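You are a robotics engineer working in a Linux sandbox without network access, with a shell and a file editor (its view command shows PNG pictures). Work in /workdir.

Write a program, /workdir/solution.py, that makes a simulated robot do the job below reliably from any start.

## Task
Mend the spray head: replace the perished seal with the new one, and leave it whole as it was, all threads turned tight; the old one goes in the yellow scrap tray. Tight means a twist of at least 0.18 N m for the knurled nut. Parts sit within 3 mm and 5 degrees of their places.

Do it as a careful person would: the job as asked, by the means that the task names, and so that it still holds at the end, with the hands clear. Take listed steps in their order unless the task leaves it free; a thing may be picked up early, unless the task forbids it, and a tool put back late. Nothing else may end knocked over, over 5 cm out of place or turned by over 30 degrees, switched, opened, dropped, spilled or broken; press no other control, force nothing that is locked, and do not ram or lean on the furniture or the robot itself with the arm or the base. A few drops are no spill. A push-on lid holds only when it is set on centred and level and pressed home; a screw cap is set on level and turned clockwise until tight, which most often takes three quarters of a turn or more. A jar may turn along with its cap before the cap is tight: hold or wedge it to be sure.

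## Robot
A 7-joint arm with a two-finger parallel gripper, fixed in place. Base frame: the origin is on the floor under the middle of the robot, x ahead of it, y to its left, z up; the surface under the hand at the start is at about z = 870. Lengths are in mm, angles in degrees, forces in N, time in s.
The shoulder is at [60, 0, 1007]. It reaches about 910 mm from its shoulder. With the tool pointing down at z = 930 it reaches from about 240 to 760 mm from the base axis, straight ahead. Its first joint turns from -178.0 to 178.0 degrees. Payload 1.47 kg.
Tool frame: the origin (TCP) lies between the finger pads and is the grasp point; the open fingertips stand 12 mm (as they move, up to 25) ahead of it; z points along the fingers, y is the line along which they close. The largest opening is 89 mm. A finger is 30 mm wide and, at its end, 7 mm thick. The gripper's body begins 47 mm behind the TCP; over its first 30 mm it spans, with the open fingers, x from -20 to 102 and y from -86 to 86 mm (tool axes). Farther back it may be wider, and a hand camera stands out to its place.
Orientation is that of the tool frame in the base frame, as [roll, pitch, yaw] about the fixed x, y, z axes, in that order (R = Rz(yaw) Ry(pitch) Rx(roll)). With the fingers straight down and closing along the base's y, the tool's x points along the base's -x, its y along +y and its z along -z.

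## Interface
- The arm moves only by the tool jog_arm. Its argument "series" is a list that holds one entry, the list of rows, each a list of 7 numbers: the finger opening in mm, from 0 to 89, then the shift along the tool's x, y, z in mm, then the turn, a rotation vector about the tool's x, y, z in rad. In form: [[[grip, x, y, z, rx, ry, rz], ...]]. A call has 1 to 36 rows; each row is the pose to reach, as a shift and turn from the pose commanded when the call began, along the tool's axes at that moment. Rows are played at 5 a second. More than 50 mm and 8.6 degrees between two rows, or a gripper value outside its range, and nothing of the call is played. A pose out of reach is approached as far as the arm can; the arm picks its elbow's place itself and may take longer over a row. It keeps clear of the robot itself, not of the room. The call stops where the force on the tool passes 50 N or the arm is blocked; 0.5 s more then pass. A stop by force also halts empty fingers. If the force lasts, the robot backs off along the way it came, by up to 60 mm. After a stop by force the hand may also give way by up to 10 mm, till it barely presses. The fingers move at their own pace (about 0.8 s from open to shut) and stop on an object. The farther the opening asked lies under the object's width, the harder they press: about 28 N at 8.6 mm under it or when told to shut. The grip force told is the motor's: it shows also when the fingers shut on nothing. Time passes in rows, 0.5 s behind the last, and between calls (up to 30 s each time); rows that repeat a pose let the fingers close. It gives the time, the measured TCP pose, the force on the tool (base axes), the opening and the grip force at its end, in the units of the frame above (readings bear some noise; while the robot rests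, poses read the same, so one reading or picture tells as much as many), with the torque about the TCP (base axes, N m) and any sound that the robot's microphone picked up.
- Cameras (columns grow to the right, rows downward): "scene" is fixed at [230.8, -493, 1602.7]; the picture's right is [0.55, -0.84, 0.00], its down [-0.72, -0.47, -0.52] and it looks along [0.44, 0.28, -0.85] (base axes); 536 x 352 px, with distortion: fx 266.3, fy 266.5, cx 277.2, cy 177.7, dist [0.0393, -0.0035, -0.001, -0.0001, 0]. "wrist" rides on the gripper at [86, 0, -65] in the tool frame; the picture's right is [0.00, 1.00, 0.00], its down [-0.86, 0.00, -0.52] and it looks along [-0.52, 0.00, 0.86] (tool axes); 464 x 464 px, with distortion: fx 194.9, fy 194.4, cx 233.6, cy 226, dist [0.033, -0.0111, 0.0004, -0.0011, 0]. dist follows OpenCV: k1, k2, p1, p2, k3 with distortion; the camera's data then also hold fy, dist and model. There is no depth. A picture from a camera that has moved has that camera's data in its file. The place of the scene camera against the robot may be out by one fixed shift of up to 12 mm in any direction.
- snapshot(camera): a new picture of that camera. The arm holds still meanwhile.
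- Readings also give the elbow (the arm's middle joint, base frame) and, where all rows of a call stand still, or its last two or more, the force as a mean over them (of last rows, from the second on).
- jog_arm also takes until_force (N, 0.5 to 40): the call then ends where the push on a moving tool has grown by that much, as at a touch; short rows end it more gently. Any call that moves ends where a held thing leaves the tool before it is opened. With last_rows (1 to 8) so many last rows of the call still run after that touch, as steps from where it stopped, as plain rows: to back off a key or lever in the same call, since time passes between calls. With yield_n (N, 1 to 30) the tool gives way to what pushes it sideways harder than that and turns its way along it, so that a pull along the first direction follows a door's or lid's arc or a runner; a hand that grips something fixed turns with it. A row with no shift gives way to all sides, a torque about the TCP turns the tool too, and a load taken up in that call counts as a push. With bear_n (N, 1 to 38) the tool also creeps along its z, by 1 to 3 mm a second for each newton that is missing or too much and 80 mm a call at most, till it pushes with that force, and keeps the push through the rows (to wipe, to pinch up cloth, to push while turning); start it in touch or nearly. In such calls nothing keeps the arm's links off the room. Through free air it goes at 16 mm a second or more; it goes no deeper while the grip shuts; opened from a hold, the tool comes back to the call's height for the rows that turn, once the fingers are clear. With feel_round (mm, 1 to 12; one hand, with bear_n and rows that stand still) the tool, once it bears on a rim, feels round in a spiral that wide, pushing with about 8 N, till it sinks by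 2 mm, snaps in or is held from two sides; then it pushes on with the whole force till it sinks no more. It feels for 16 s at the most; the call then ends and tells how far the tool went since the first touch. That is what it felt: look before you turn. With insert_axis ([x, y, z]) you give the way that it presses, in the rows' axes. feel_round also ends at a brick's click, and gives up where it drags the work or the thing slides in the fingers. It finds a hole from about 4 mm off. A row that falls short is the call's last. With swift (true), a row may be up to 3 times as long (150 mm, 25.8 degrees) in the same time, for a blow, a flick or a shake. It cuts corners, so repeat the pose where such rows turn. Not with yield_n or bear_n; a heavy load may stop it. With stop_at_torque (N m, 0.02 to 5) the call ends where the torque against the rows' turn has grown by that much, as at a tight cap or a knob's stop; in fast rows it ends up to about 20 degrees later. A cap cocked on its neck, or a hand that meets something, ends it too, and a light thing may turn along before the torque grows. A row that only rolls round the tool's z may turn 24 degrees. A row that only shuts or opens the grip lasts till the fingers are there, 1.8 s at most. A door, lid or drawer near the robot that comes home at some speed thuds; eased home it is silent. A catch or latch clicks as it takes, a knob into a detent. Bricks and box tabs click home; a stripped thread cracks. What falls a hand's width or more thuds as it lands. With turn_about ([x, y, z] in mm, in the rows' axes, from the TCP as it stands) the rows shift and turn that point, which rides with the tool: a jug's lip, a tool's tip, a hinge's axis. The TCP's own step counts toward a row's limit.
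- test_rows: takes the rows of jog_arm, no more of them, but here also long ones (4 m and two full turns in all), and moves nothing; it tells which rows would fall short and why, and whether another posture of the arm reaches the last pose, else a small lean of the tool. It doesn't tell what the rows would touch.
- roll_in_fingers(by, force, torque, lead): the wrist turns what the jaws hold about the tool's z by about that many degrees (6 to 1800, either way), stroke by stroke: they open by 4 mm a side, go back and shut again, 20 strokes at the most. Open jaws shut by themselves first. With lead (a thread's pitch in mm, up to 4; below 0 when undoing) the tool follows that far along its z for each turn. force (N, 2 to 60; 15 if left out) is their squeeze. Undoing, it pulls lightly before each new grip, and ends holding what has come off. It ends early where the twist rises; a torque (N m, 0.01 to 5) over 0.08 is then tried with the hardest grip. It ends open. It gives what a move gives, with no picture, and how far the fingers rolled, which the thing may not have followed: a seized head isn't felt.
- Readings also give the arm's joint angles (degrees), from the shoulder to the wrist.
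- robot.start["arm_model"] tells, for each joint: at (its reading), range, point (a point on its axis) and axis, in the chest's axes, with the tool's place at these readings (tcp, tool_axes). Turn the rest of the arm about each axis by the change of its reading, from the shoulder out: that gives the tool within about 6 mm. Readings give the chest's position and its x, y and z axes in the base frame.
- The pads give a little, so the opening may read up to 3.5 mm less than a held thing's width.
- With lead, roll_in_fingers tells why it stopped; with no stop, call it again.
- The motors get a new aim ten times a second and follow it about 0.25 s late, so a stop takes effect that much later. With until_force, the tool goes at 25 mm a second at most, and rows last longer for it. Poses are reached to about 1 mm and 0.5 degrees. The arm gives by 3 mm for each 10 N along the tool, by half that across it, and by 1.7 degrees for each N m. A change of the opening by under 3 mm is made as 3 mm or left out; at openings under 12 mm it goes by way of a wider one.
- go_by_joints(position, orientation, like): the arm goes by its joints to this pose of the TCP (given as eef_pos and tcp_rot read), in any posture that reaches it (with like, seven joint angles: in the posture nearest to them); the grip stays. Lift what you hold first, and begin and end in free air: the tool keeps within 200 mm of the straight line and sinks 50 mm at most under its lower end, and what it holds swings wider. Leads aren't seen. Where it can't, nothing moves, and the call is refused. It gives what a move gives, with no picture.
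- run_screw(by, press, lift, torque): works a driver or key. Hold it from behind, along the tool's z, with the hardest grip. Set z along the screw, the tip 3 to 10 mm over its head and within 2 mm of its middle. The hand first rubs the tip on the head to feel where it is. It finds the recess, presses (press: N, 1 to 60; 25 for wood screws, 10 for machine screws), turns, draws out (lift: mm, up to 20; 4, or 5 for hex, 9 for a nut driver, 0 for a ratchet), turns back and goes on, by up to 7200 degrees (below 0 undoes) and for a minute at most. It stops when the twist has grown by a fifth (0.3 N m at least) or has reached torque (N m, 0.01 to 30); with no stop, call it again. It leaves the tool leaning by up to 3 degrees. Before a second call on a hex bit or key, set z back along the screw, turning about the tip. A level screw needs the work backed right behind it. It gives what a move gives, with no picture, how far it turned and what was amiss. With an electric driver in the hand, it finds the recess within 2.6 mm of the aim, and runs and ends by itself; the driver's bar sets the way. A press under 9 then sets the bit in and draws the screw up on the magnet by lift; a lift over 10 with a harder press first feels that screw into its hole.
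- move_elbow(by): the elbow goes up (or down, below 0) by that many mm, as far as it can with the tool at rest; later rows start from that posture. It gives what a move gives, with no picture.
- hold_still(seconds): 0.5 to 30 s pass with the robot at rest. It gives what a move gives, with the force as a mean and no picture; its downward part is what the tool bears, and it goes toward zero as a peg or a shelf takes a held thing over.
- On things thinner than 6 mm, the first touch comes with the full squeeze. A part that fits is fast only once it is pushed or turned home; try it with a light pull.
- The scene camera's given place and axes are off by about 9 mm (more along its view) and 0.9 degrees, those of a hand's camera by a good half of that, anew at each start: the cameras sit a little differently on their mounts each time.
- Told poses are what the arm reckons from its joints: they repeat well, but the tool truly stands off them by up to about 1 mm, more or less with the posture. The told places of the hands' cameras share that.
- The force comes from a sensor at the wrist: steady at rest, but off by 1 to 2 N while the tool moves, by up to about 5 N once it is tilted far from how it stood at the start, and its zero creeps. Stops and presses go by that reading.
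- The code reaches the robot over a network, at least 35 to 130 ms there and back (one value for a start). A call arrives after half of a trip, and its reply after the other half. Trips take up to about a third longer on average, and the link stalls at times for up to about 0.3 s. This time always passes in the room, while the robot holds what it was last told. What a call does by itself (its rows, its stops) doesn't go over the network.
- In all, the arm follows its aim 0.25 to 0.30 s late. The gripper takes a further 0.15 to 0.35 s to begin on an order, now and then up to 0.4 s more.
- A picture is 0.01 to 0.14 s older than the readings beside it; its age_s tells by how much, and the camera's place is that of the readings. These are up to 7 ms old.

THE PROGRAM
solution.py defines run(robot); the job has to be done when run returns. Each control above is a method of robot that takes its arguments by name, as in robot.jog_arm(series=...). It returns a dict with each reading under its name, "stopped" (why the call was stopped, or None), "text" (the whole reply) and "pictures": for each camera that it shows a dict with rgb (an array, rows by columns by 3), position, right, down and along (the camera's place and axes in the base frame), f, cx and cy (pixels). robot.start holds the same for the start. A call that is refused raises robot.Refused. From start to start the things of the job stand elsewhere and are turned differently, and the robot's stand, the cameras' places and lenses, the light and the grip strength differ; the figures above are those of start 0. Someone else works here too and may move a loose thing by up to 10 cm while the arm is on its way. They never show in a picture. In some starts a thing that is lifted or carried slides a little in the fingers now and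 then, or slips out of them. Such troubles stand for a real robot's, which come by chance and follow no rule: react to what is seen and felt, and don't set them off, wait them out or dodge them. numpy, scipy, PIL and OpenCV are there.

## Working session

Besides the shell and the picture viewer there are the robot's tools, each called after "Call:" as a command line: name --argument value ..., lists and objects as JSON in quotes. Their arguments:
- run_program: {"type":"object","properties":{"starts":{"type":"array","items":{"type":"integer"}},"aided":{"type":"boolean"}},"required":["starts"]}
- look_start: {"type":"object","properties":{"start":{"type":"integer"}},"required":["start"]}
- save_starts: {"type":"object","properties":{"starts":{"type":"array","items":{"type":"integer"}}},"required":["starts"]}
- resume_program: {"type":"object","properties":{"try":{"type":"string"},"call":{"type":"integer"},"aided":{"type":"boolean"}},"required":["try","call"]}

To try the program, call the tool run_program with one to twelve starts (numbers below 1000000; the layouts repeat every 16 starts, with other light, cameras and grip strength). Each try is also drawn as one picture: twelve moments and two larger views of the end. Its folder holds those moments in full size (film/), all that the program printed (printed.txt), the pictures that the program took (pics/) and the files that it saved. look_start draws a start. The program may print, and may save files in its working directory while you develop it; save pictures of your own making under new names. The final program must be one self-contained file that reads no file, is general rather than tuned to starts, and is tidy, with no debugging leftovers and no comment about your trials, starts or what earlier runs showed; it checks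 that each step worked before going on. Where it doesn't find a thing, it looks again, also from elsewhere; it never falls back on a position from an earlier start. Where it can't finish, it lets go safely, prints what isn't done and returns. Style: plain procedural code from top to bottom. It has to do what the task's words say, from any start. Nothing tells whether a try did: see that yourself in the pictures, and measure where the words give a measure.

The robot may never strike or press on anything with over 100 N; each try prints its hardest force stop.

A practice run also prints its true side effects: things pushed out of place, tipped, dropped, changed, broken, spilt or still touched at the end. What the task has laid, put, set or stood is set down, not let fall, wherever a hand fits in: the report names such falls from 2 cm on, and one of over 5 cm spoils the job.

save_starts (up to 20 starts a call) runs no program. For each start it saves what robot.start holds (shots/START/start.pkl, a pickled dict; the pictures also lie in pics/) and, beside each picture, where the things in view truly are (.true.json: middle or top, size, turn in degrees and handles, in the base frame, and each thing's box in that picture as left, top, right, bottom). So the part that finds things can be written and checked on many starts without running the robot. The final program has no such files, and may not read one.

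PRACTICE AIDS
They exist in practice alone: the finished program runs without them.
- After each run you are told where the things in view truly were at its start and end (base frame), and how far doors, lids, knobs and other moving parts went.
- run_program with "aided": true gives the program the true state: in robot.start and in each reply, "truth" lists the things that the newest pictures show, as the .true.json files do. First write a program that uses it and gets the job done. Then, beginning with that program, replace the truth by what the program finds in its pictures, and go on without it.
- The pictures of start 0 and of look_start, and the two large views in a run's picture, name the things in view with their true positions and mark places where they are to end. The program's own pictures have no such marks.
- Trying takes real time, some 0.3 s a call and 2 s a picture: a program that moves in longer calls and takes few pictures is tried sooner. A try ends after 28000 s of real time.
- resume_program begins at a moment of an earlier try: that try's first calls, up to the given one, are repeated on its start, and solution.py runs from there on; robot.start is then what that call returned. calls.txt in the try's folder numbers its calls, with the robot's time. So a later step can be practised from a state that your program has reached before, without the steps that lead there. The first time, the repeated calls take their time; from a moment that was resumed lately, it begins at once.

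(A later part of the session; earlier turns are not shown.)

```bash
cd /workdir; grep -vE "^  #|^travel|^#.* pic" runs/020_start1/log.txt | cut -c1-170 | sed -n '22,200p'
```

```text
cabinet 134.67 19.94 head n 120.0 seal n 77.01
===== calibrate
spot base 0.45 [ 609.59 -160.44  902.  ]
head_edges [ 604.12 -156.79  910.78] [np.float64(0.78), np.float64(0.84)]
head_edges [ 605.74 -160.72  914.06] [np.float64(0.75), np.float64(0.79)]
head_edges [ 607.23 -171.87  892.36] [np.float64(0.52), np.float64(0.2)]
>>> the spray head has moved; trying again
spot base 0.43 [ 609.07 -160.21  902.  ]
head_edges [ 604.03 -156.43  911.  ] [np.float64(0.79), np.float64(0.84)]
head_edges [ 606.11 -161.02  913.93] [np.float64(0.75), np.float64(0.79)]
head_edges [ 607.41 -170.14  894.38] [np.float64(0.51), np.float64(0.75)]
head_edges [ 612.74 -157.05  913.56] [np.float64(0.65), np.float64(0.84)]
calibrate [ 615.12 -161.42  901.95] [0.84 0.79 0.74 0.86] [ 1.13 -2.1  14.19  0.08  0.73 -0.18]
cabinet 134.79 32.67 head n 120.0 seal n 72.27
stances [[494.0, 0.0]] room 52.82
head_edges [ 614.86 -160.92  902.39] [np.float64(0.69), np.float64(0.91)]
calibrate [ 614.93 -161.18  901.88] [0.84 0.79 0.74 0.84 0.89 0.89] [ 0.3  -1.73 14.58  0.2   0.94 -0.35]
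cabinet 134.8 32.31 head n 118.0 seal n 70.0
spot tray 0.76 [ 487.34 -296.02  895.88]
spot new seal 0.69 [ 568.05 -267.75  894.88]
===== unscrew
swing 389.8 509.8 0
head 0.51 0.64 [ 0.3  0.1 32. ] 0.16
===== nut park
stances [[494.0, 0.0], [495.0, 0.0]] room 40.79
      TRUE knurled nut (615.0, -161.0, 974.0, 104.0, 0)
head 0.61 0.69 [ 0.65 -0.71 32.  ] 0.01
spot [507.43 -53.72 886.88] 0.01
      TRUE knurled nut (507.0, -53.0, 910.0, 105.0, 0)
held nut 0.57 0.82 [0.15 0.11 0.  ] free 0.79 [-0.86  0.11  0.88] [0.13 0.34]
parked off 0.1
      TRUE knurled nut (507.0, -54.0, 878.0, 106.0, 0)
part nut 0.89 0.96 [ 0.41 -0.31  0.  ]
===== ring park
stances [[494.0, 0.0], [494.0, 0.0]] room 21.05
head 0.58 0.68 [-0.04  0.12 32.  ] 0.01
spot [564.21   2.68 887.88] 0.01
      TRUE guard ring (563.0, 3.0, 911.0, -144.0, 1)
held ring 0.68 0.81 [-0.83  0.15 -0.  ] free 0.84 [-0.91  0.39  0.23] [0.54 0.86]
parked off 0.3
      TRUE guard ring (563.0, 3.0, 879.0, -144.0, 0)
part ring 0.83 1.0 [-0.23  0.62  0.  ]
===== plate park
stances [[494.0, 0.0], [494.0, 0.0]] room 25.98
head 0.69 0.75 [ 0.1   0.01 32.  ] -0.09
spot [ 450.71 -110.04  889.88] 0.01
      TRUE spray plate (450.0, -109.0, 913.0, -144.0, 0)
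held plate 0.69 0.89 [-0.95  0.24  0.  ] free 0.91 [-0.14  0.26 -0.61] [-0.56  0.18]
parked off -0.7
      TRUE swirl disc (615.0, -161.0, 952.0, -145.0, 0)
      TRUE spray plate (449.0, -109.0, 880.0, -145.0, 0)
      TRUE perished seal (615.0, -161.0, 944.0, -145.0, 0)
part plate 0.72 0.94 [-0.66  0.33  0.  ]
===== disc park
stances [[494.0, 0.0], [497.0, 0.0]] room 35.45
head 0.72 0.8 [-0.23  0.35 32.  ] 0.11
spot [ 379.79 -180.48  877.88] 0.01
      TRUE swirl disc (379.0, -181.0, 905.0, -142.0, 0)
held disc 0.88 0.92 [-0.63  0.22  0.  ] free 0.92 [-0.24  0.23 -0.33] [-0.1   0.28]
parked off -0.0
      TRUE swirl disc (379.0, -180.0, 874.0, -142.0, 0)
part disc 0.88 0.99 [ 0.4  -0.08  0.  ]
===== old seal scrap
stances [[494.0, 0.0], [423.0, 0.0]] room 10.58
head 0.73 0.81 [ 0.28 -0.35 32.  ] -0.04
      TRUE perished seal (440.0, -253.0, 1009.0, -146.0, 8)
spot tray 0.65 [ 488.7  -296.15  895.88]
      TRUE perished seal (490.0, -298.0, 906.0, 145.0, 0)
tray 0.89 [-2.13 -0.02 -1.09]
scrapped off -0.45
      TRUE perished seal (488.0, -298.0, 886.0, 144.0, 0)
part old seal 0.63 0.71 [ 0.6  -0.05  0.  ]
===== new seal fit
stances [[494.0, 0.0], [494.0, 0.0]] room 8.51
part new seal 0.86 0.78 [ 0.77 -0.59  0.  ]
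      TRUE new seal (616.0, -161.0, 985.0, -135.0, 5)
head 0.75 0.84 [ 0.03  0.23 32.  ] -0.0
held new seal 0.7 0.56 [-1.05  0.35 -0.01] free 0.76 [-2.47 -0.04  1.59] [ 4.93 -3.97]
dab new seal [0. 0. 0.] [ 0.07 -0.01 -3.39] [ 0.02 -0.37  0.  ]
fitted off new seal 0.41
      TRUE new seal (615.0, -161.0, 944.0, -134.0, 0)
head 0.73 0.8 [ 0.43 -0.52 32.  ] -0.01
part new seal 0.8 0.86 [0.1  0.19 0.  ]
===== disc fit
stances [[497.0, 0.0], [494.0, 0.0]] room 35.45
      TRUE swirl disc (453.0, -172.0, 874.0, -140.0, 0)
part disc 0.05 0.0 [  3. -16.   0.]
part disc 0.27 0.29 [ 89.67 -15.85   0.  ]
part disc 0.29 0.35 [96.46 -1.81  0.  ]
part disc 0.7 0.72 [ 95.24 -19.24   0.  ]
stances [[467.0, 0.0], [494.0, 0.0]] room 10.89
part disc 0.37 0.21 [7.42 6.78 0.  ]
part disc 0.83 1.0 [ 51.28 -41.11   0.  ]
stances [[490.0, 0.0], [494.0, 0.0]] room 10.89
part disc 0.88 0.97 [-0.58  0.01  0.  ]
      TRUE swirl disc (616.0, -162.0, 984.0, -136.0, 0)
head 0.73 0.82 [-1.14  0.63 32.  ] 0.07
held disc 0.89 0.96 [ 0.11  0.01 -0.  ] free 0.94 [-0.48 -0.    0.51] [-0.24 -0.38]
dab disc [0. 0. 0.] [ 0.46  0.13 -4.4 ] [-0.45 -0.21  0.  ]
fitted off disc 0.2
      TRUE swirl disc (615.0, -161.0, 952.0, -136.0, 0)
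head 0.71 0.79 [ 0.77 -0.3  32.  ] -0.03
part disc 0.66 0.82 [0.74 0.08 0.  ]
===== plate fit
stances [[494.0, 0.0], [494.0, 0.0]] room 26.14
part plate 0.75 0.95 [0.17 0.32 0.  ]
      TRUE spray plate (615.0, -160.0, 990.0, -145.0, 0)
head 0.72 0.79 [-0.56  0.38 32.  ] 0.05
held plate 0.69 0.93 [ 1.25  0.18 -0.  ] free 0.91 [0.65 0.21 0.43] [-0.05 -0.  ]
dab plate [0. 0. 0.] [ 0.16 -0.28 -5.  ] [-0.21  0.18  0.  ]
fitted off plate -0.4
      TRUE spray plate (615.0, -161.0, 950.0, -145.0, 0)
head 0.69 0.74 [ 0.7  -0.42 32.  ] -0.08
part plate 0.57 0.9 [ 0.63 -0.28  0.  ]
===== ring fit
stances [[496.0, 0.0], [496.0, 0.0]] room 22.05
part ring 0.74 0.93 [-0.63  0.59  0.  ]
      TRUE guard ring (615.0, -161.0, 988.0, -145.0, 0)
head 0.71 0.76 [-0.08  0.2  32.  ] 0.02
held ring 0.59 0.89 [-0.38  0.42  0.  ] free 0.91 [-0.27  0.49 -0.11] [0.33 0.1 ]
dab ring [0. 0. 0.] [-0.41  0.64 -4.2 ] [ 0.1  -0.48  0.  ]
fitted off ring 0.4
      TRUE guard ring (614.0, -161.0, 955.0, -145.0, 0)
head 0.61 0.72 [-0.16 -0.11 32.  ] 0.03
part ring 0.76 0.93 [-0.44  0.69  0.  ]
===== nut fit
stances [[495.0, 0.0], [494.0, 0.0]] room 40.89
part nut 0.89 0.98 [-0.75  0.42  0.  ]
      TRUE knurled nut (615.0, -161.0, 989.0, 105.0, 0)
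head 0.58 0.68 [-0.2   0.05 32.  ] -0.09
held nut 0.64 0.95 [-0.65  0.15 -0.  ] free 0.88 [-1.13  0.2   0.3 ] [-0.63  0.28]
dab nut [0. 0. 0.] [-0.05 -0.27 -3.5 ] [0.54 0.23 0.  ]
fitted off nut -0.1
===== screw_down
swing 389.8 509.8 0
turned 720.0 4.0
turned 1440.0 2.0
turned 1800.0 1.0
turned 1920.0 0.67
turned 2040.0 0.33
turned 2160.0 0.0
turned 2280.0 0.0
stances [[494.0, 0.0]] room 52.82
>>> The spray head is mended.
>>> t 537.8 real 1432 cpu 19
```

```bash
cd /workdir; for s in 1 2; do sed -n '/===== screw_down/,$p' runs/020_start$s/log.txt | sed -e 's/ J \[.*\] / /' | cut -c1-200; done
```

```text
===== screw_down
swing 389.8 509.8 0
  #232 424.2 36 g34 s0.15 [614.9, -161.6, 996.0] e [-0.9 -0.1 -0. ] [-0.2 -0.1 -0.1] F [-0.1, 0.0, 0.1] T -0.01 g 33.7 0.1  
  #233 434.8 36 g34 s0.15 [616.0, -161.3, 995.7] e [0.2 0.2 0.4] [-0.1  0.1 -0.4] F [0.0, -0.1, 0.2] T -0.01 g 33.7 0.1  
  #234 443.6 31 g17 s0.15 [615.4, -161.4, 994.6] e [-0.4  0.1  1.1] [-0.1  0.1  0.3] F [-0.1, 0.0, 2.6] T 0.02 g 26.0 22.6  
turned 720.0 4.0
  #235 454.1 36 g17 s0.15 [615.4, -161.6, 994.3] e [-0.4 -0.1  1.5] [0.1 0.1 0.1] F [-0.4, 0.6, 3.2] T -0.01 g 26.0 22.7  
  #236 464.4 36 g17 s0.15 [615.5, -161.4, 993.1] e [-0.3  0.1  1. ] [0.1 0.1 0.4] F [-0.3, -0.3, 2.6] T 0.02 g 26.0 22.2  
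  #237 474.9 36 g17 s0.15 [615.6, -161.4, 992.6] e [-0.2  0.1  1.1] [-0.   0.1  0.2] F [-0.1, 0.3, 2.2] T -0.03 g 26.0 25.3  
turned 1440.0 2.0
  #238 485.1 36 g17 s0.15 [615.5, -161.5, 991.9] e [-0.3  0.   1.1] [-0.1  0.1  0.4] F [-0.6, 0.4, 2.2] T -0.02 g 26.0 25.1  
  #239 490.4 18 g17 s0.15 [615.5, -161.5, 991.6] e [-0.3  0.   1.1] [-0.1  0.3  0.2] F [-0.4, 0.5, 2.3] T 0.0 g 26.0 22.3  
turned 1800.0 1.0
  #240 496.0 18 g17 s0.15 [615.4, -161.6, 991.4] e [-0.4 -0.1  1.3] [-0.   0.3  0.3] F [-0.2, 0.3, 2.2] T -0.03 g 26.4 25.4  
turned 1920.0 0.67
  #241 502.8 23 g17 s0.15 [615.5, -161.6, 990.6] e [-0.3 -0.1  0.8] [-0.   0.1  0.4] F [-0.2, -0.1, 2.6] T 0.02 g 26.4 22.1  
turned 2040.0 0.33
  #242 509.6 23 g17 s0.15 [616.0, -161.4, 990.4] e [0.2 0.1 0.9] [-0.   0.3  0.4] F [0.8, 0.4, 2.7] T 0.04 g 26.4 24.5  
turned 2160.0 0.0
  #243 514.8 23 g17 s0.15 [615.6, -161.5, 990.7] e [-0.2  0.   0. ] [-0.3  0.2  0.1] F [0.7, -0.3, 0.5] T -0.08 g 26.4 22.4 stopped in row 14: the torque grew by the amount asked; the commanded  
turned 2280.0 0.0
  #244 516.1 3 g0  [615.7, -161.4, 990.6] e [-0.1  0.1  2.4] [-0.4 -0.1 -0.3] F [-0.6, 0.5, 4.1] T 0.12 g 26.4 22.4  
  #245 517.3 3 g0  [615.7, -161.5, 990.6] e [-0.1  0.   2.4] [-0.4 -0.  -0.3] F [-0.9, -0.5, 3.2] T 0.13 g 26.0 22.4  
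  #246 518.7 3 g0  [615.7, -161.7, 990.6] e [-0.1 -0.2  2.4] [-0.3  0.2 -0.5] F [-0.4, 0.1, 3.2] T 0.19 g 26.0 22.5  
  #247 519.9 3 g0  [615.7, -161.7, 990.5] e [-0.1 -0.2  2.3] [-0.4  0.1 -0.5] F [-0.5, -0.1, 3.7] T 0.2 g 26.0 22.1  
  #248 521.2 3 g0  [615.7, -161.8, 990.5] e [-0.1 -0.3  2.3] [-0.3 -0.  -0.4] F [-0.2, 0.0, 2.8] T 0.24 g 26.0 22.5  
  #249 522.4 3 g0  [615.7, -161.9, 990.4] e [-0.1 -0.4  2.2] [-0.2  0.2 -0.4] F [-0.6, 0.2, 3.2] T 0.32 g 26.4 22.3  
  #250 524.5 1 g36  [615.4, -161.7, 988.2] e [-0.4 -0.2  0. ] [-0.1  0.2 -0. ] F [0.2, -0.1, 1.0] T 0.01 g 35.6 0.2  
  #251 525.5 2 g36  [615.1, -161.8, 1009.6] e [-0.6 -0.2 -0.6] [-0.1  0.2 -0. ] F [0.1, 0.2, -0.1] T 0.0 g 35.6 0.1  
stances [[494.0, 0.0]] room 52.82
travel 0 needed 8.19 has 8.89
  #252 527.8 8 g0  [615.5, -161.9, 1010.3] e [-0.3 -0.4 -0.8] [-0.   0.1  0.1] F [-0.1, 0.1, -0.2] T 0.0 g 0.0 22.7  
  #253 529.0 3 g0 u3 [616.1, -161.6, 1004.5] e [ 0.3 -0.1 -0.6] [-0.1 -0.   0.1] F [0.1, -0.1, 0.2] T 0.0 g 0.0 23.2  
  #254 531.4 15 g0 u3 [616.0, -161.7, 1001.0] e [ 0.2 -0.2 -0. ] [-0.1 -0.   0.1] F [-0.1, -0.5, 0.4] T 0.0 g 0.0 22.7 stopped in row 9: the force on the tool changed by as much as was aske 
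  #255 532.4 1 g0  [615.7, -161.5, 1010.9] e [-0.2  0.1 -0.1] [-0.1 -0.   0.1] F [0.1, -0.1, 0.0] T -0.01 g 0.0 22.5  
>>> The spray head is mended.
  #256 533.9 1 g36  [615.7, -161.5, 1011.0] e [-0.1  0.1  0. ] [-0.1 -0.   0.1] F [0.2, 0.0, 0.0] T -0.01 g 36.1 0.0  
  #257 536.1 8 g36 u8 [616.1, -162.3, 1050.9] e [ 0.3 -0.7 -0.1] [-0.1 -0.   0.1] F [0.4, -0.1, -0.3] T 0.0 g 36.1 0.1  
  #258 537.8 4 g36  [538.1, -83.7, 1059.6] e [-0.3  0.  -0.3] [-0.1 -0.   0.1] F [-0.1, -0.2, -0.1] T 0.0 g 36.1 0.1  
>>> t 537.8 real 1432 cpu 19
===== screw_down
swing 195.78 315.78 0
  #274 454.4 36 g17 s0.15 [563.4, 15.5, 996.5] e [-0.2 -0.1  1.9] [-0.1  0.2 -0.2] F [-0.8, -0.2, 3.5] T 0.02 g 26.0 24.8  
  #275 464.8 36 g17 s0.15 [562.7, 15.8, 995.2] e [-0.9  0.2  1.3] [-0.1  0.1 -0.1] F [-0.3, -0.3, 2.4] T -0.01 g 26.0 22.5  
  #276 474.9 36 g17 s0.15 [562.9, 15.6, 994.2] e [-0.7 -0.   0.9] [-0.1  0.3 -0. ] F [-0.5, -0.6, 2.5] T 0.01 g 26.0 22.5  
turned 720.0 4.0
  #277 485.2 36 g17 s0.15 [562.4, 15.4, 993.8] e [-1.2 -0.2  1.2] [-0.1  0.3  0.2] F [-4.3, -1.3, 1.9] T 0.03 g 26.0 25.0  
  #278 495.9 36 g17 s0.15 [563.0, 15.8, 992.9] e [-0.6  0.2  1. ] [-0.2  0.3 -0.1] F [-0.3, 0.0, 2.1] T -0.02 g 26.0 24.5  
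  #279 505.9 36 g17 s0.15 [562.9, 15.8, 992.8] e [-0.7  0.2  1.5] [-0.1  0.2 -0.4] F [-3.0, 1.2, 3.9] T 0.02 g 26.0 24.5  
turned 1440.0 2.0
  #280 516.7 36 g17 s0.15 [562.9, 15.7, 991.8] e [-0.7  0.1  1.2] [ 0.   0.2 -0. ] F [-0.4, 0.1, 2.1] T -0.01 g 26.0 24.6  
  #281 522.2 18 g17 s0.15 [563.0, 15.6, 991.0] e [-0.6 -0.   0.7] [-0.2  0.1 -0.1] F [-0.6, 0.3, 2.0] T -0.01 g 26.0 22.7  
turned 1800.0 1.0
  #282 527.7 18 g17 s0.15 [563.0, 15.6, 990.7] e [-0.6 -0.   0.8] [-0.1  0.3  0.2] F [-3.6, -0.2, 2.3] T 0.02 g 26.0 24.9  
turned 1920.0 0.67
  #283 534.3 23 g17 s0.15 [563.4, 15.8, 990.7] e [-0.2  0.2  1.1] [-0.1  0.3 -0.1] F [-0.1, 0.4, 2.4] T -0.02 g 26.0 22.8  
turned 2040.0 0.33
  #284 541.1 23 g17 s0.15 [562.8, 15.9, 990.5] e [-0.8  0.3  1.2] [-0.1  0.3  0.1] F [-2.0, 0.8, 2.7] T 0.06 g 26.0 22.4  
turned 2160.0 0.0
  #285 546.7 23 g17 s0.15 [563.2, 15.5, 990.2] e [-0.4 -0.1 -0.3] [-0.2  0.1  0.2] F [0.5, -0.4, 0.2] T -0.11 g 26.0 25.1 stopped in row 15: the torque grew by the amount asked; the commanded  
turned 2280.0 0.0
  #286 548.0 3 g0  [563.1, 15.5, 990.2] e [-0.5 -0.1  2.2] [-0.2 -0.1 -0.6] F [-1.0, 0.5, 3.1] T 0.18 g 26.0 25.1  
  #287 549.2 3 g0  [563.1, 15.5, 990.1] e [-0.5 -0.1  2.1] [-0.2 -0.1 -0.7] F [-0.9, -0.2, 3.6] T 0.19 g 26.0 25.0  
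  #288 550.4 3 g0  [563.0, 15.6, 990.1] e [-0.6 -0.   2.1] [-0.1 -0.1 -0.6] F [-1.5, -0.2, 3.8] T 0.26 g 26.0 25.2  
  #289 551.6 3 g0  [563.0, 15.8, 990.1] e [-0.6  0.2  2.1] [ 0.1 -0.1 -0.7] F [-0.5, 0.2, 3.5] T 0.29 g 26.0 25.0  
  #290 552.9 3 g0  [563.0, 15.9, 990.0] e [-0.6  0.3  2. ] [ 0.1  0.  -1.1] F [-0.7, -0.4, 3.7] T 0.36 g 26.3 25.0  
  #291 554.3 1 g36  [563.0, 15.9, 990.0] e [-0.6  0.3  2. ] [ 0.1 -0.  -0.9] F [-0.1, -0.2, 0.0] T 0.01 g 35.6 0.0  
  #292 555.3 2 g36  [563.0, 15.3, 1009.6] e [-0.4 -0.4 -1. ] [-0.   0.1  0.1] F [-0.1, 0.0, -0.2] T 0.01 g 35.6 0.0  
stances [[196.0, 0.0]] room 52.82
travel 0 needed 8.68 has 9.38
  #293 557.2 6 g0  [563.7, 15.9, 1010.6] e [ 0.1  0.3 -0.3] [ 0.   0.2 -0.1] F [-0.3, 0.2, 0.2] T 0.0 g 0.0 20.6  
  #294 558.4 3 g0 u3 [564.2, 15.3, 1004.0] e [ 0.6 -0.3 -0.9] [ 0.   0.2 -0.2] F [0.0, -0.3, -0.1] T 0.01 g 0.0 19.5  
  #295 560.7 15 g0 u3 [563.7, 15.1, 1000.9] e [ 0.  -0.5 -0. ] [ 0.   0.1 -0.2] F [-0.1, 0.0, 0.6] T 0.01 g 0.0 19.8 stopped in row 8: the force on the tool changed by as much as was aske 
  #296 561.5 1 g0  [563.6, 15.6, 1010.9] e [-0.1  0.2 -0. ] [0.1 0.1 0.3] F [0.0, 0.2, 0.1] T 0.01 g 0.0 19.9  
>>> The spray head is mended.
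  #297 562.9 1 g36  [563.7, 15.6, 1010.9] e [ 0.   0.1 -0. ] [-0.   0.1  0.2] F [-0.3, 0.3, 0.0] T 0.01 g 36.1 0.1  
  #298 565.1 8 g36 u8 [563.3, 15.3, 1050.7] e [-0.4 -0.2 -0.2] [-0.   0.1  0.3] F [0.1, -0.1, -0.3] T 0.0 g 36.1 0.0  
  #299 566.7 4 g36  [452.8, 15.4, 1059.1] e [-0.8 -0.5 -0.6] [-0.  -0.2 -0.2] F [0.2, -0.3, -0.3] T 0.01 g 36.1 0.1  
>>> t 566.7 real 1546 cpu 18
```

```bash
cd /workdir; sed -n '/===== ring fit/,$p' runs/020_start7/log.txt | sed -e 's/ J \[.*\] / /' | cut -c1-180 | grep -v ^travel; sed -n '/===== ring fit/,$p' runs/020_start0/log.txt | sed -e 's/ J \[.*\] / /' | cut -c1-180 | grep -v ^travel | head -24
```

```text
===== ring fit
stances [[495.0, 3.0], [494.0, 3.0]] room 14.74
  #188 348.1 1 g22  [673.9, -247.6, 1022.8] e [-0.4  0.1  0.2] [-0.1  0.1 -0.1] F [0.1, 0.4, 0.1] T 0.01 g 22.0 0.0  
  #189 349.9 6 g22  [634.8, -72.7, 1023.1] e [-0.2 -0.9  0.5] [-0.3 -0.   0. ] F [0.1, 0.0, 0.0] T 0.01 g 21.6 0.1  
  #190 351.1 3 g22  [635.4, -71.8, 941.5] e [0.4 0.  0.4] [ 0.1  0.2 -0.1] F [-0.2, 0.3, 0.2] T 0.0 g 21.6 0.0  
#191 pic 36
part ring 0.73 0.96 [0.01 0.01 0.  ]
  #192 353.8 8 g22 u4 [635.6, -71.8, 910.8] e [0.6 0.  0. ] [ 0.1  0.3 -0.1] F [0.1, 0.4, 0.1] T 0.01 g 21.6 0.1 stopped in row 8: the force on the tool changed by as much as was a
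  #193 355.0 3 g22  [635.1, -71.2, 941.5] e [-0.1  0.6  0.4] [-0.   0.2 -0.2] F [0.0, 0.3, -0.1] T 0.0 g 21.6 0.1  
>>> the fingers met something at the ring; trying again
stances [[495.0, 3.0], [494.0, 3.0]] room 14.74
  #194 355.9 1 g22  [634.8, -71.5, 941.8] e [-0.2  0.3  0.7] [-0.   0.1 -0. ] F [0.1, 0.6, -0.1] T 0.01 g 21.6 0.0  
#195 pic 37
part ring 0.73 0.99 [ 0.62 -0.13  0.  ]
  #196 358.2 8 g22 u4 [635.6, -72.3, 909.6] e [-0.  -0.4  0.2] [-0.   0.1 -0.1] F [-0.2, 0.5, 0.4] T 0.01 g 22.0 0.1  
  #197 359.6 1 g9  [635.6, -72.4, 909.9] e [-0.  -0.3  0.4] [ 0.1 -0.  -0. ] F [-0.3, 0.5, 0.7] T 0.0 g 14.0 21.3  
  #198 361.8 8 g9 u5 [635.5, -71.8, 941.5] e [-0.1  0.4  0.4] [-0.   0.1 -0.1] F [-0.1, 0.5, -0.3] T 0.01 g 14.0 21.7  
  #199 363.1 3 g9  [635.0, -72.1, 1022.8] e [-0.6 -0.1  0.2] [-0.1 -0.1 -0.1] F [0.0, 0.5, -0.6] T 0.01 g 14.0 21.5  
  #200 364.8 5 g9  [692.2, -234.8, 1022.5] e [-0.8 -0.3 -0.1] [-0.1 -0.1  0. ] F [0.0, 0.4, -0.5] T 0.01 g 14.0 21.4  
  #201 365.6 1 g9  [692.0, -234.8, 1020.3] e [-1.  -0.3  0.7] [-0.1 -0.1  0. ] F [0.1, 0.4, -0.2] T 0.01 g 14.0 20.9  
#202 pic 38
      TRUE guard ring (677.0, -253.0, 989.0, -122.0, 1)
head 0.71 0.81 [ 0.23  0.04 32.  ] 0.06
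held ring 0.61 0.95 [-3.69  0.56  0.2 ] free 0.93 [-3.92  0.47  0.46] [-2.89 -0.18]
  #203 367.5 5 g9 u4 [690.1, -232.4, 1002.4] e [-0.2 -0.2  0.3] [-0.1 -0.1  0. ] F [0.0, 0.5, 0.0] T 0.01 g 14.0 21.1  
  #204 370.1 10 g9 u3 [690.7, -231.8, 996.1] e [0.3 0.2 0.5] [-0.1 -0.1  0. ] F [0.0, 0.5, -0.1] T 0.01 g 14.0 21.0  
dab ring [0. 0. 0.] [ 0.47  0.37 -3.58] [-0.09 -0.16  0.  ]
  #205 371.1 2 g9 u3 [690.6, -231.6, 994.8] e [0.1 0.3 0.7] [-0.1 -0.1  0. ] F [0.0, 0.5, 0.0] T 0.01 g 14.0 21.6  
fitted off ring 0.62
  #206 372.3 1 g20  [690.9, -231.7, 994.1] e [ 0.4  0.1 -0.2] [-0.1 -0.1  0. ] F [-0.1, 0.6, 0.2] T 0.02 g 19.2 0.1  
  #207 373.5 3 g20  [690.2, -231.7, 1019.1] e [-0.4  0.1 -0.7] [-0.1 -0.1  0. ] F [0.0, 0.4, 0.0] T 0.01 g 19.2 0.1  
#208 pic 39
      TRUE guard ring (675.0, -249.0, 955.0, -121.0, 0)
head 0.6 0.71 [-0.02 -0.31 32.  ] 0.01
part ring 0.75 0.97 [-0.46  0.97  0.  ]
===== nut fit
stances [[494.0, 0.0], [496.0, 0.0]] room 15.13
  #209 375.1 1 g38  [689.8, -232.0, 1023.0] e [-0.7 -0.2  0.4] [-0.1 -0.1  0. ] F [0.1, 0.6, -0.1] T 0.01 g 37.2 0.1  
  #210 376.8 5 g38  [561.1, -142.4, 1022.6] e [-0.2 -0.1  0. ] [-0.1 -0.3  0.3] F [0.1, 0.4, 0.3] T 0.01 g 37.2 0.1  
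  #211 378.1 3 g38  [561.3, -141.6, 934.0] e [-0.   0.7  0.6] [0.1 0.  0.3] F [0.1, 0.5, 0.2] T 0.01 g 37.2 0.1  
#212 pic 40
part nut 0.89 1.0 [-0.37  0.    0.  ]
  #213 380.6 9 g38 u4 [560.6, -142.0, 901.3] e [-0.3  0.3 -0.2] [0.1 0.  0.3] F [0.1, 0.4, -0.1] T 0.01 g 37.2 0.1  
  #214 382.0 1 g17  [560.5, -141.9, 901.1] e [-0.3  0.3 -0.3] [0.1 0.  0.2] F [0.1, 0.4, 0.0] T 0.01 g 26.0 22.6  
  #215 384.2 8 g17 u5 [561.0, -142.2, 933.6] e [ 0.3 -0.1  0.2] [0.1 0.  0.3] F [0.0, 0.4, -0.2] T 0.0 g 26.0 23.2  
  #216 385.5 3 g17  [560.7, -141.9, 1021.7] e [-0.1  0.2 -0.9] [ 0.1  0.1 -0.3] F [0.2, 0.5, -0.6] T 0.01 g 26.0 22.0  
  #217 387.3 5 g17  [676.1, -247.9, 1021.4] e [ 0.3  0.3 -1.2] [-0.2  0.3  0.1] F [0.2, 0.7, -0.8] T 0.01 g 26.0 22.6  
  #218 388.2 1 g17  [675.9, -247.9, 1011.9] e [0.1 0.3 0.9] [ 0.  -0.2  0.1] F [0.2, 1.0, -0.2] T 0.0 g 26.0 22.0  
#219 pic 41
      TRUE knurled nut (676.0, -250.0, 989.0, 120.0, 1)
head 0.63 0.74 [-0.34  0.51 32.  ] -0.1
held nut 0.67 0.92 [ 0.12  0.14 -0.  ] free 1.0 [-0.93  0.27  1.19] [1.11 0.04]
  #220 389.3 1 g17 u4 [676.1, -247.8, 1008.1] e [0.7 0.1 0.6] [-0.1 -0.2  0.1] F [0.1, 0.5, 0.0] T 0.01 g 26.0 22.6  
  #221 390.1 1 g17 u4 [675.0, -248.5, 1007.8] e [ 0.1 -0.6  0.3] [-0.1 -0.2  0.1] F [0.2, 0.4, -0.2] T 0.01 g 26.0 22.0  
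  #222 390.9 1 g17 u4 [675.6, -246.7, 1007.4] e [ 0.5  0.8 -0.1] [ 0.3  0.4 -0.5] F [0.4, 0.4, 0.4] T 0.01 g 26.0 22.5  
  #223 393.5 10 g17 u3 [674.9, -248.3, 1001.2] e [-0.2  0.   0.2] [-0.1 -0.2  0.1] F [0.3, 0.6, -0.1] T 0.01 g 26.0 21.8  
dab nut [0. 0. 0.] [-0.46 -0.44 -3.8 ] [0.32 0.44 0.  ]
  #224 395.2 9 g17 u3 [675.2, -248.0, 997.1] e [ 0.2  0.3 -0. ] [ 0.  -0.2  0.1] F [0.9, 1.0, 0.0] T 0.0 g 26.0 22.7 stopped in row 6: the force on the tool changed by as much as w
fitted off nut 0.1
  #225 396.4 1 g35  [675.1, -248.2, 997.1] e [ 0.  0. -0.] [ 0.  -0.1  0.1] F [0.4, 0.6, 0.0] T 0.01 g 34.4 0.1  
===== screw_down
swing 384.06 504.06 0
  #226 402.7 36 g34 s0.15 [675.6, -248.2, 997.5] e [-0.2 -0.1  0.5] [ 0.1  0.2 -0. ] F [0.2, 0.4, 0.0] T 0.01 g 34.0 0.0 stopped in row 21: the torque grew by the amount asked; the
turned 720.0 4.0
  #227 403.9 3 g0  [675.8, -247.9, 990.2] e [-0.   0.2  1.3] [ 0.4  0.2 -0.2] F [-2.4, 0.3, 1.9] T 0.03 g 26.0 27.6  
  #228 405.1 3 g0  [675.9, -247.9, 990.2] e [0.1 0.2 1.3] [ 0.4  0.1 -0.1] F [-2.6, 0.0, 2.0] T 0.03 g 26.0 28.0  
  #229 406.2 3 g0  [675.9, -247.9, 990.1] e [0.1 0.2 1.2] [ 0.3  0.1 -0.2] F [0.5, 0.0, 2.4] T 0.02 g 26.0 27.7  
  #230 407.4 3 g0  [675.9, -247.9, 990.1] e [0.1 0.2 1.2] [ 0.3  0.1 -0.3] F [0.9, 0.0, 2.6] T 0.03 g 26.0 27.8  
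  #231 408.6 3 g0  [675.9, -247.9, 990.1] e [0.1 0.2 1.2] [ 0.2  0.1 -0.3] F [0.7, 0.0, 2.8] T 0.03 g 26.0 28.6  
  #232 409.8 3 g0  [675.9, -248.0, 990.1] e [0.1 0.1 1.2] [ 0.2  0.1 -0.1] F [1.1, -0.1, 2.6] T 0.03 g 26.0 27.7  
  #233 411.0 3 g0  [675.9, -248.0, 990.1] e [0.1 0.1 1.2] [ 0.1  0.1 -0. ] F [0.8, 0.0, 2.5] T 0.04 g 26.0 27.7  
  #234 412.2 3 g0  [675.9, -248.0, 990.1] e [0.1 0.1 1.2] [ 0.1  0.1 -0.2] F [1.1, 0.1, 2.6] T 0.03 g 26.0 27.8  
  #235 413.4 3 g0  [676.0, -248.0, 990.1] e [0.2 0.1 1.2] [ 0.1  0.  -0.1] F [0.8, 0.0, 2.8] T 0.02 g 26.0 27.4  
  #236 414.6 3 g0  [676.0, -248.0, 990.1] e [0.2 0.1 1.2] [ 0.1  0.  -0.1] F [0.9, 0.4, 2.8] T 0.04 g 26.0 28.2  
  #237 415.8 1 g34  [675.6, -247.8, 989.2] e [-0.2  0.3  0.3] [ 0.1 -0.  -0.1] F [-0.1, 0.9, 0.9] T 0.01 g 34.0 0.1  
>>> Not done: row 1 steps farther than a row can; nothing moved.
  #238 418.3 8 g34 u8 [675.7, -247.3, 1029.7] e [-0.1  0.7  0.7] [-0.  -0.  -0.1] F [0.5, 0.5, 0.2] T 0.0 g 34.0 0.0  
  #239 419.8 4 g34  [597.8, -169.3, 1060.2] e [-0.1  0.8 -0.4] [ 0.1  0.1 -0.1] F [0.2, 0.3, -0.1] T 0.0 g 34.0 0.0  
>>> t 419.8 real 1040 cpu 18
===== ring fit
stances [[494.0, 12.0], [487.0, 12.0]] room 9.04
  #204 568.9 1 g22  [679.5, -150.9, 1021.2] e [-0.5 -0.1  0.1] [-0.  -0.  -0.2] F [-1.4, -0.4, -1.0] T 0.01 g 22.0 0.0  
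  #205 570.8 6 g22  [641.1, 33.4, 1021.1] e [-0.4 -0.2 -0. ] [ 0.1 -0.1  0. ] F [-1.1, -0.5, -0.3] T 0.0 g 22.0 0.1  
  #206 572.0 3 g22  [641.8, 33.3, 941.9] e [ 0.3 -0.3  0.5] [ 0.1 -0.  -0.1] F [-1.5, 0.0, -0.7] T 0.01 g 22.0 0.0  
#207 pic 36
part ring 0.75 0.96 [-0.05 -0.25  0.  ]
  #208 574.6 8 g22 u4 [640.8, 33.5, 908.9] e [-0.6  0.2 -0.8] [ 0.1  0.1 -0.1] F [-1.3, -0.4, -0.9] T 0.02 g 22.0 0.1  
  #209 575.8 1 g9  [641.4, 33.6, 909.9] e [-0.   0.3  0.2] [0.2 0.1 0. ] F [-2.0, -0.3, 0.7] T 0.0 g 11.6 8.9  
  #210 577.2 1 g22  [641.2, 33.6, 909.5] e [-0.2  0.3 -0.2] [ 0.2  0.1 -0.1] F [-1.1, -0.3, -0.7] T 0.02 g 22.0 0.1  
  #211 578.5 3 g22  [641.5, 33.7, 941.5] e [0.1 0.3 0.1] [-0.  -0.1 -0.1] F [-1.2, -0.1, -1.0] T 0.0 g 22.0 0.2  
>>> the ring was not caught; trying again
stances [[494.0, 12.0], [487.0, 12.0]] room 9.04
  #212 579.5 1 g22  [641.5, 33.7, 941.0] e [ 0.1  0.4 -0.4] [ 0.1  0.  -0. ] F [-1.4, -0.5, -0.8] T 0.02 g 22.0 0.0  
#213 pic 37
      TRUE guard ring (625.0, 17.0, 879.0, -135.0, 0)
part ring 0.75 1.0 [-0.72 -1.14  0.  ]
  #214 580.6 1 g22  [640.8, 32.2, 941.2] e [ 0.1  0.  -0.2] [-0.  -0.1 -0. ] F [-1.4, -0.7, -1.3] T 0.02 g 22.0 0.1  
  #215 582.8 8 g22 u4 [640.7, 32.3, 909.7] e [-0.   0.1 -0. ] [ 0.1 -0.  -0.1] F [-1.8, -0.5, -0.6] T 0.04 g 22.0 0.0  
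  #216 584.1 1 g9  [640.8, 32.3, 910.0] e [0.1 0.1 0.3] [ 0.1 -0.1 -0. ] F [-1.4, -0.4, 0.2] T 0.02 g 11.2 7.4  
  #217 585.3 1 g22  [640.7, 32.4, 909.7] e [-0.   0.2 -0.1] [ 0.1 -0.1 -0. ] F [-1.5, 0.0, -0.7] T 0.01 g 21.6 0.0  
  #218 586.5 3 g22  [640.6, 32.0, 942.0] e [-0.1 -0.2  0.6] [-0.  -0.2 -0. ] F [-1.2, -0.7, -0.3] T 0.02 g 21.6 0.1  
>>> the ring was not caught; trying again
stances [[494.0, 12.0], [487.0, 12.0]] room 9.04
```

```bash
cd /workdir; for s in 2 0; do grep -vE "^  #|^travel|^#.* pic|^head " runs/020_start$s/log.txt | cut -c1-130 | sed -n '/===== calib/,/===== ring fit/p' | sed 's/np.float64//g'; done
```

```text
===== calibrate
spot base 0.6 [554.71  18.16 902.  ]
head_edges [569.61  19.07 896.33] [(0.74), (0.69)]
head_edges [567.44  18.38 895.44] [(0.78), (0.71)]
head_edges [565.01  20.56 894.17] [(0.78), (0.52)]
head_edges [561.08  20.48 894.79] [(0.71), (0.76)]
calibrate [563.06  15.19 900.08] [0.72 0.74 0.84 0.9 ] [-0.47 -0.14 -7.29  0.08 -0.29 -0.53]
cabinet 179.73 32.05 head n 102.0 seal n 76.97
stances [[196.0, 0.0]] room 52.82
head_edges [562.26  15.24 900.43] [(0.66), (0.92)]
calibrate [562.87  15.73 901.68] [0.71 0.78 0.85 0.89 0.93 0.93] [-1.11  1.3  -8.05  0.14 -0.03 -0.76]
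cabinet 179.79 34.5 head n 106.0 seal n 80.87
spot tray 0.73 [ 555.68 -165.72  895.68]
spot new seal 0.73 [589.7  -88.67 894.68]
===== unscrew
swing 195.79 315.79 0
===== nut park
stances [[196.0, 0.0], [195.0, 0.0]] room 40.79
      TRUE knurled nut (564.0, 16.0, 974.0, 151.0, 0)
spot [427.96   7.85 886.68] 0.02
      TRUE knurled nut (428.0, 8.0, 911.0, 150.0, 0)
held nut 0.69 1.0 [-0.9  -0.29  0.  ] free 1.0 [-2.18 -0.35  1.3 ] [ 0.13 -0.76]
parked off 0.0
      TRUE knurled nut (427.0, 8.0, 878.0, 150.0, 0)
part nut 0.89 0.98 [-0.56  0.02  0.  ]
===== ring park
stances [[196.0, 0.0], [207.0, 0.0]] room 22.39
spot [428.25  87.55 887.68] 0.02
      TRUE guard ring (428.0, 88.0, 911.0, -79.0, 0)
held ring 0.67 0.87 [-0.39  0.25  0.  ] free 0.94 [-0.16  0.22 -0.28] [0.21 0.23]
parked off -0.3
      TRUE guard ring (427.0, 87.0, 879.0, -79.0, 0)
part ring 0.81 1.0 [ 0.07 -0.34  0.  ]
===== plate park
stances [[196.0, 0.0], [182.0, 0.0]] room 26.79
spot [407.67 -71.82 889.68] 0.01
      TRUE spray plate (407.0, -72.0, 912.0, -103.0, 0)
held plate 0.77 0.95 [-0.94 -0.05  0.  ] free 0.95 [-0.42 -0.07 -0.49] [-0.02 -0.55]
parked off -0.6
      TRUE spray plate (407.0, -72.0, 880.0, -104.0, 0)
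part plate 0.76 0.96 [-0.69 -0.08  0.  ]
===== disc park
stances [[196.0, 0.0], [196.0, 0.0]] room 35.45
      TRUE swirl disc (563.0, 16.0, 952.0, -90.0, 0)
      TRUE perished seal (563.0, 16.0, 944.0, -90.0, 0)
spot [347.96   8.12 877.68] 0.01
      TRUE swirl disc (347.0, 7.0, 906.0, -90.0, 0)
held disc 0.83 0.97 [ 0.68 -0.38  0.  ] free 0.97 [ 0.03 -0.37  0.66] [-0.44 -0.22]
parked off -0.0
      TRUE swirl disc (348.0, 9.0, 874.0, -90.0, 0)
part disc 0.86 1.0 [0.85 0.8  0.  ]
===== old seal scrap
stances [[196.0, 0.0], [251.0, 0.0]] room 10.71
      TRUE perished seal (492.0, -167.0, 1011.0, -113.0, 8)
spot tray 0.62 [ 554.48 -165.43  895.68]
      TRUE perished seal (557.0, -165.0, 906.0, -34.0, 0)
tray 0.95 [-0.9   1.26 -1.75]
scrapped off -1.2
      TRUE perished seal (556.0, -164.0, 886.0, -34.0, 0)
part old seal 0.57 0.47 [ 0.25 -0.08  0.  ]
===== new seal fit
stances [[233.0, 0.0], [196.0, 0.0]] room 9.64
part new seal 0.86 0.77 [0.95 0.26 0.  ]
      TRUE new seal (563.0, 16.0, 985.0, -127.0, 2)
held new seal 0.64 0.7 [-0.98 -0.78  0.  ] free 0.8 [-2.95 -0.5   2.77] [5.5  1.21]
dab new seal [0. 0. 0.] [ 0.15  0.12 -3.3 ] [0.27 0.16 0.  ]
fitted off new seal -0.5
      TRUE new seal (563.0, 16.0, 944.0, -126.0, 0)
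part new seal 0.78 0.75 [-0.32  0.1   0.  ]
===== disc fit
stances [[196.0, 0.0], [196.0, 0.0]] room 35.45
      TRUE swirl disc (346.0, 60.0, 874.0, -80.0, 1)
part disc 0.28 0.28 [7.89 4.4  0.  ]
      TRUE swirl disc (345.0, 86.0, 874.0, -80.0, 0)
part disc 0.78 1.0 [44.97 80.32  0.  ]
stances [[211.0, 0.0], [196.0, 0.0]] room 29.31
part disc 0.85 0.97 [ 0.94 -0.15  0.  ]
      TRUE swirl disc (564.0, 17.0, 984.0, -94.0, 0)
held disc 0.84 0.99 [-0.43 -0.15  0.  ] free 0.99 [-0.69 -0.15  0.26] [-0.25 -0.17]
dab disc [0. 0. 0.] [ 0.54  0.01 -3.5 ] [-0.31  0.13  0.  ]
fitted off disc 0.3
      TRUE swirl disc (563.0, 15.0, 952.0, -94.0, 0)
part disc 0.73 0.81 [ 0.39 -0.41  0.  ]
===== plate fit
stances [[182.0, 0.0], [196.0, 0.0]] room 26.43
part plate 0.76 0.95 [ 0.06 -0.15  0.  ]
      TRUE spray plate (563.0, 16.0, 991.0, -90.0, 0)
held plate 0.55 0.91 [-0.37 -0.51  0.  ] free 0.96 [ 0.39 -0.54 -0.7 ] [ 0.06 -0.19]
dab plate [0. 0. 0.] [ 0.26 -0.31  0.89] [ 0.23 -0.25  0.  ]
dab plate [-0.25  0.5   0.  ] [ 0.05  0.18 -1.8 ] [-0.02  0.18  0.  ]
dab plate [-0.75 -0.25  0.  ] [-0.65 -0.32  1.8 ] [0.41 0.43 0.  ]
dab plate [-0.25  1.    0.  ] [ 0.2   0.77 -0.01] [-0.06 -0.4   0.  ]
dab plate [-0.75  0.75  0.  ] [-0.8   0.47  1.89] [-0.24 -0.31  0.  ]
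dab plate [1.25 0.   0.  ] [1.97 0.19 1.3 ] [-0.5  0.4  0. ]
dab plate [ 0.   -1.25  0.  ] [-0.17 -1.3   2.3 ] [-0.39 -0.35  0.  ]
dab plate [ 1.   -0.25  0.  ] [ 1.33  0.39 -4.  ] [-0.3  -0.17  0.  ]
fitted off plate -0.0
      TRUE spray plate (564.0, 16.0, 950.0, -90.0, 0)
part plate 0.51 0.89 [ 0.95 -0.08  0.  ]
===== ring fit
===== calibrate
spot base 0.65 [ 675.78 -146.86  902.  ]
head_edges [ 677.8  -149.26  901.62] [(0.76), (0.86)]
head_edges [ 677.6  -149.03  901.64] [(0.76), (0.8)]
head_edges [ 677.87 -148.3   901.7 ] [(0.82), (0.76)]
head_edges [ 678.05 -148.48  900.89] [(0.71), (0.87)]
calibrate [ 677.93 -149.12  900.31] [0.84 0.8  0.72 0.89] [-0.38  2.86  1.    0.82  0.05  0.5 ]
cabinet 134.43 31.26 head n 30.0 seal n 3.47
stances [[492.0, 6.0]] room 9.03
head_edges [ 677.92 -148.43  901.1 ] [(0.74), (0.91)]
calibrate [ 678.13 -148.77  901.12] [0.84 0.79 0.72 0.9  0.91 0.91] [-1.59  3.12  0.8   0.76  0.43  0.19]
cabinet 135.47 32.03 head n 32.0 seal n 7.44
spot tray 0.81 [ 528.3  -180.19  895.12]
spot new seal 0.74 [ 610.59 -246.66  894.12]
===== unscrew
swing 480.47 512.47 10
===== nut park
stances [[496.0, 9.0], [494.0, 9.0]] room 11.0
      TRUE knurled nut (679.0, -150.0, 974.0, -56.0, 0)
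spot [568.97 -38.09 886.12] 0.02
      TRUE knurled nut (569.0, -38.0, 909.0, -58.0, 0)
held nut 0.68 0.97 [ 0.81 -0.26 -0.13] free 1.0 [-0.66 -0.23  1.52] [-8.24  0.51]
parked off 0.29
      TRUE knurled nut (570.0, -39.0, 878.0, -59.0, 0)
part nut 0.9 0.96 [ 0.96 -0.65  0.  ]
===== ring park
stances [[496.0, 9.0], [496.0, 9.0]] room 10.06
spot [625.1   18.97 887.12] 0.01
      TRUE guard ring (626.0, 18.0, 911.0, -137.0, 1)
held ring 0.65 0.96 [-0.25  0.34  0.04] free 0.88 [-0.58  0.23  0.43] [-8.95 -0.69]
parked off 0.31
      TRUE guard ring (626.0, 18.0, 879.0, -137.0, 0)
part ring 0.81 1.0 [-0.26 -0.01  0.  ]
===== plate park
stances [[496.0, 9.0], [496.0, 9.0]] room 10.55
spot [498.59 -81.11 889.12] 0.01
      TRUE spray plate (499.0, -82.0, 911.0, -140.0, 0)
      TRUE perished seal (679.0, -150.0, 944.0, -137.0, 0)
held plate 0.81 0.96 [-0.17  0.02  0.03] free 0.96 [ 0.41  0.01 -0.53] [-9.08  0.32]
parked off 0.18
      TRUE spray plate (499.0, -82.0, 880.0, -140.0, 0)
part plate 0.79 0.96 [0.13 0.23 0.  ]
===== disc park
stances [[496.0, 9.0], [497.0, 9.0]] room 10.52
      TRUE swirl disc (679.0, -150.0, 952.0, -136.0, 0)
spot [ 414.16 -138.41  877.12] 0.01
      TRUE swirl disc (415.0, -138.0, 906.0, -136.0, 0)
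held disc 0.89 0.94 [-0.56  0.53  0.09] free 0.94 [ 0.16  0.52 -0.7 ] [-9.05  0.02]
parked off 0.29
      TRUE swirl disc (414.0, -139.0, 874.0, -136.0, 0)
part disc 0.88 0.97 [-0.79 -0.07  0.  ]
===== old seal scrap
stances [[496.0, 9.0], [457.0, 9.0]] room 10.14
      TRUE perished seal (477.0, -131.0, 1009.0, -125.0, 1)
spot tray 0.68 [ 528.6  -179.19  895.12]
      TRUE perished seal (532.0, -181.0, 906.0, -177.0, 0)
tray 0.81 [ 2.01 -3.11 -4.19]
scrapped off 6.3
      TRUE perished seal (534.0, -184.0, 886.0, -177.0, 0)
part old seal 0.64 0.71 [-0.04  0.57  0.  ]
===== new seal fit
stances [[494.0, 33.0], [496.0, 33.0]] room 13.11
part new seal 0.81 0.88 [-0.   -0.17  0.  ]
      TRUE new seal (678.0, -149.0, 984.0, -134.0, 2)
held new seal 0.64 0.64 [-0.08  0.01  0.05] free 0.95 [-1.23  0.16  1.13] [-29.33  -1.52]
dab new seal [0. 0. 0.] [-0.26  0.54 -4.47] [-0.11  0.1   0.  ]
fitted off new seal 0.33
      TRUE new seal (679.0, -149.0, 944.0, -134.0, 0)
part new seal 0.7 0.67 [-0.1   0.93  0.  ]
===== disc fit
stances [[497.0, 9.0], [496.0, 9.0]] room 10.32
part disc 0.88 1.0 [-0.29  0.1   0.  ]
      TRUE swirl disc (679.0, -150.0, 984.0, -145.0, 0)
held disc 0.84 0.96 [-0.27  0.51  0.04] free 0.96 [ 0.16  0.51 -0.42] [-8.79  0.26]
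dab disc [0. 0. 0.] [-0.22 -0.07 -4.41] [ 0.08 -0.2   0.  ]
fitted off disc 0.19
      TRUE swirl disc (678.0, -149.0, 952.0, -145.0, 0)
part disc 0.72 0.83 [-0.38 -0.06  0.  ]
===== plate fit
stances [[496.0, 9.0], [496.0, 9.0]] room 10.11
part plate 0.81 0.95 [ 0.11 -0.16  0.  ]
      TRUE spray plate (679.0, -150.0, 990.0, -139.0, 0)
held plate 0.62 0.94 [ 0.07  0.53 -0.01] free 0.94 [ 0.38  0.53 -0.31] [-8.95  0.36]
dab plate [0. 0. 0.] [-0.31  0.18 -4.22] [0.49 0.08 0.  ]
fitted off plate 0.78
      TRUE spray plate (679.0, -149.0, 950.0, -142.0, 0)
part plate 0.47 0.83 [0.16 0.13 0.  ]
===== ring fit
```

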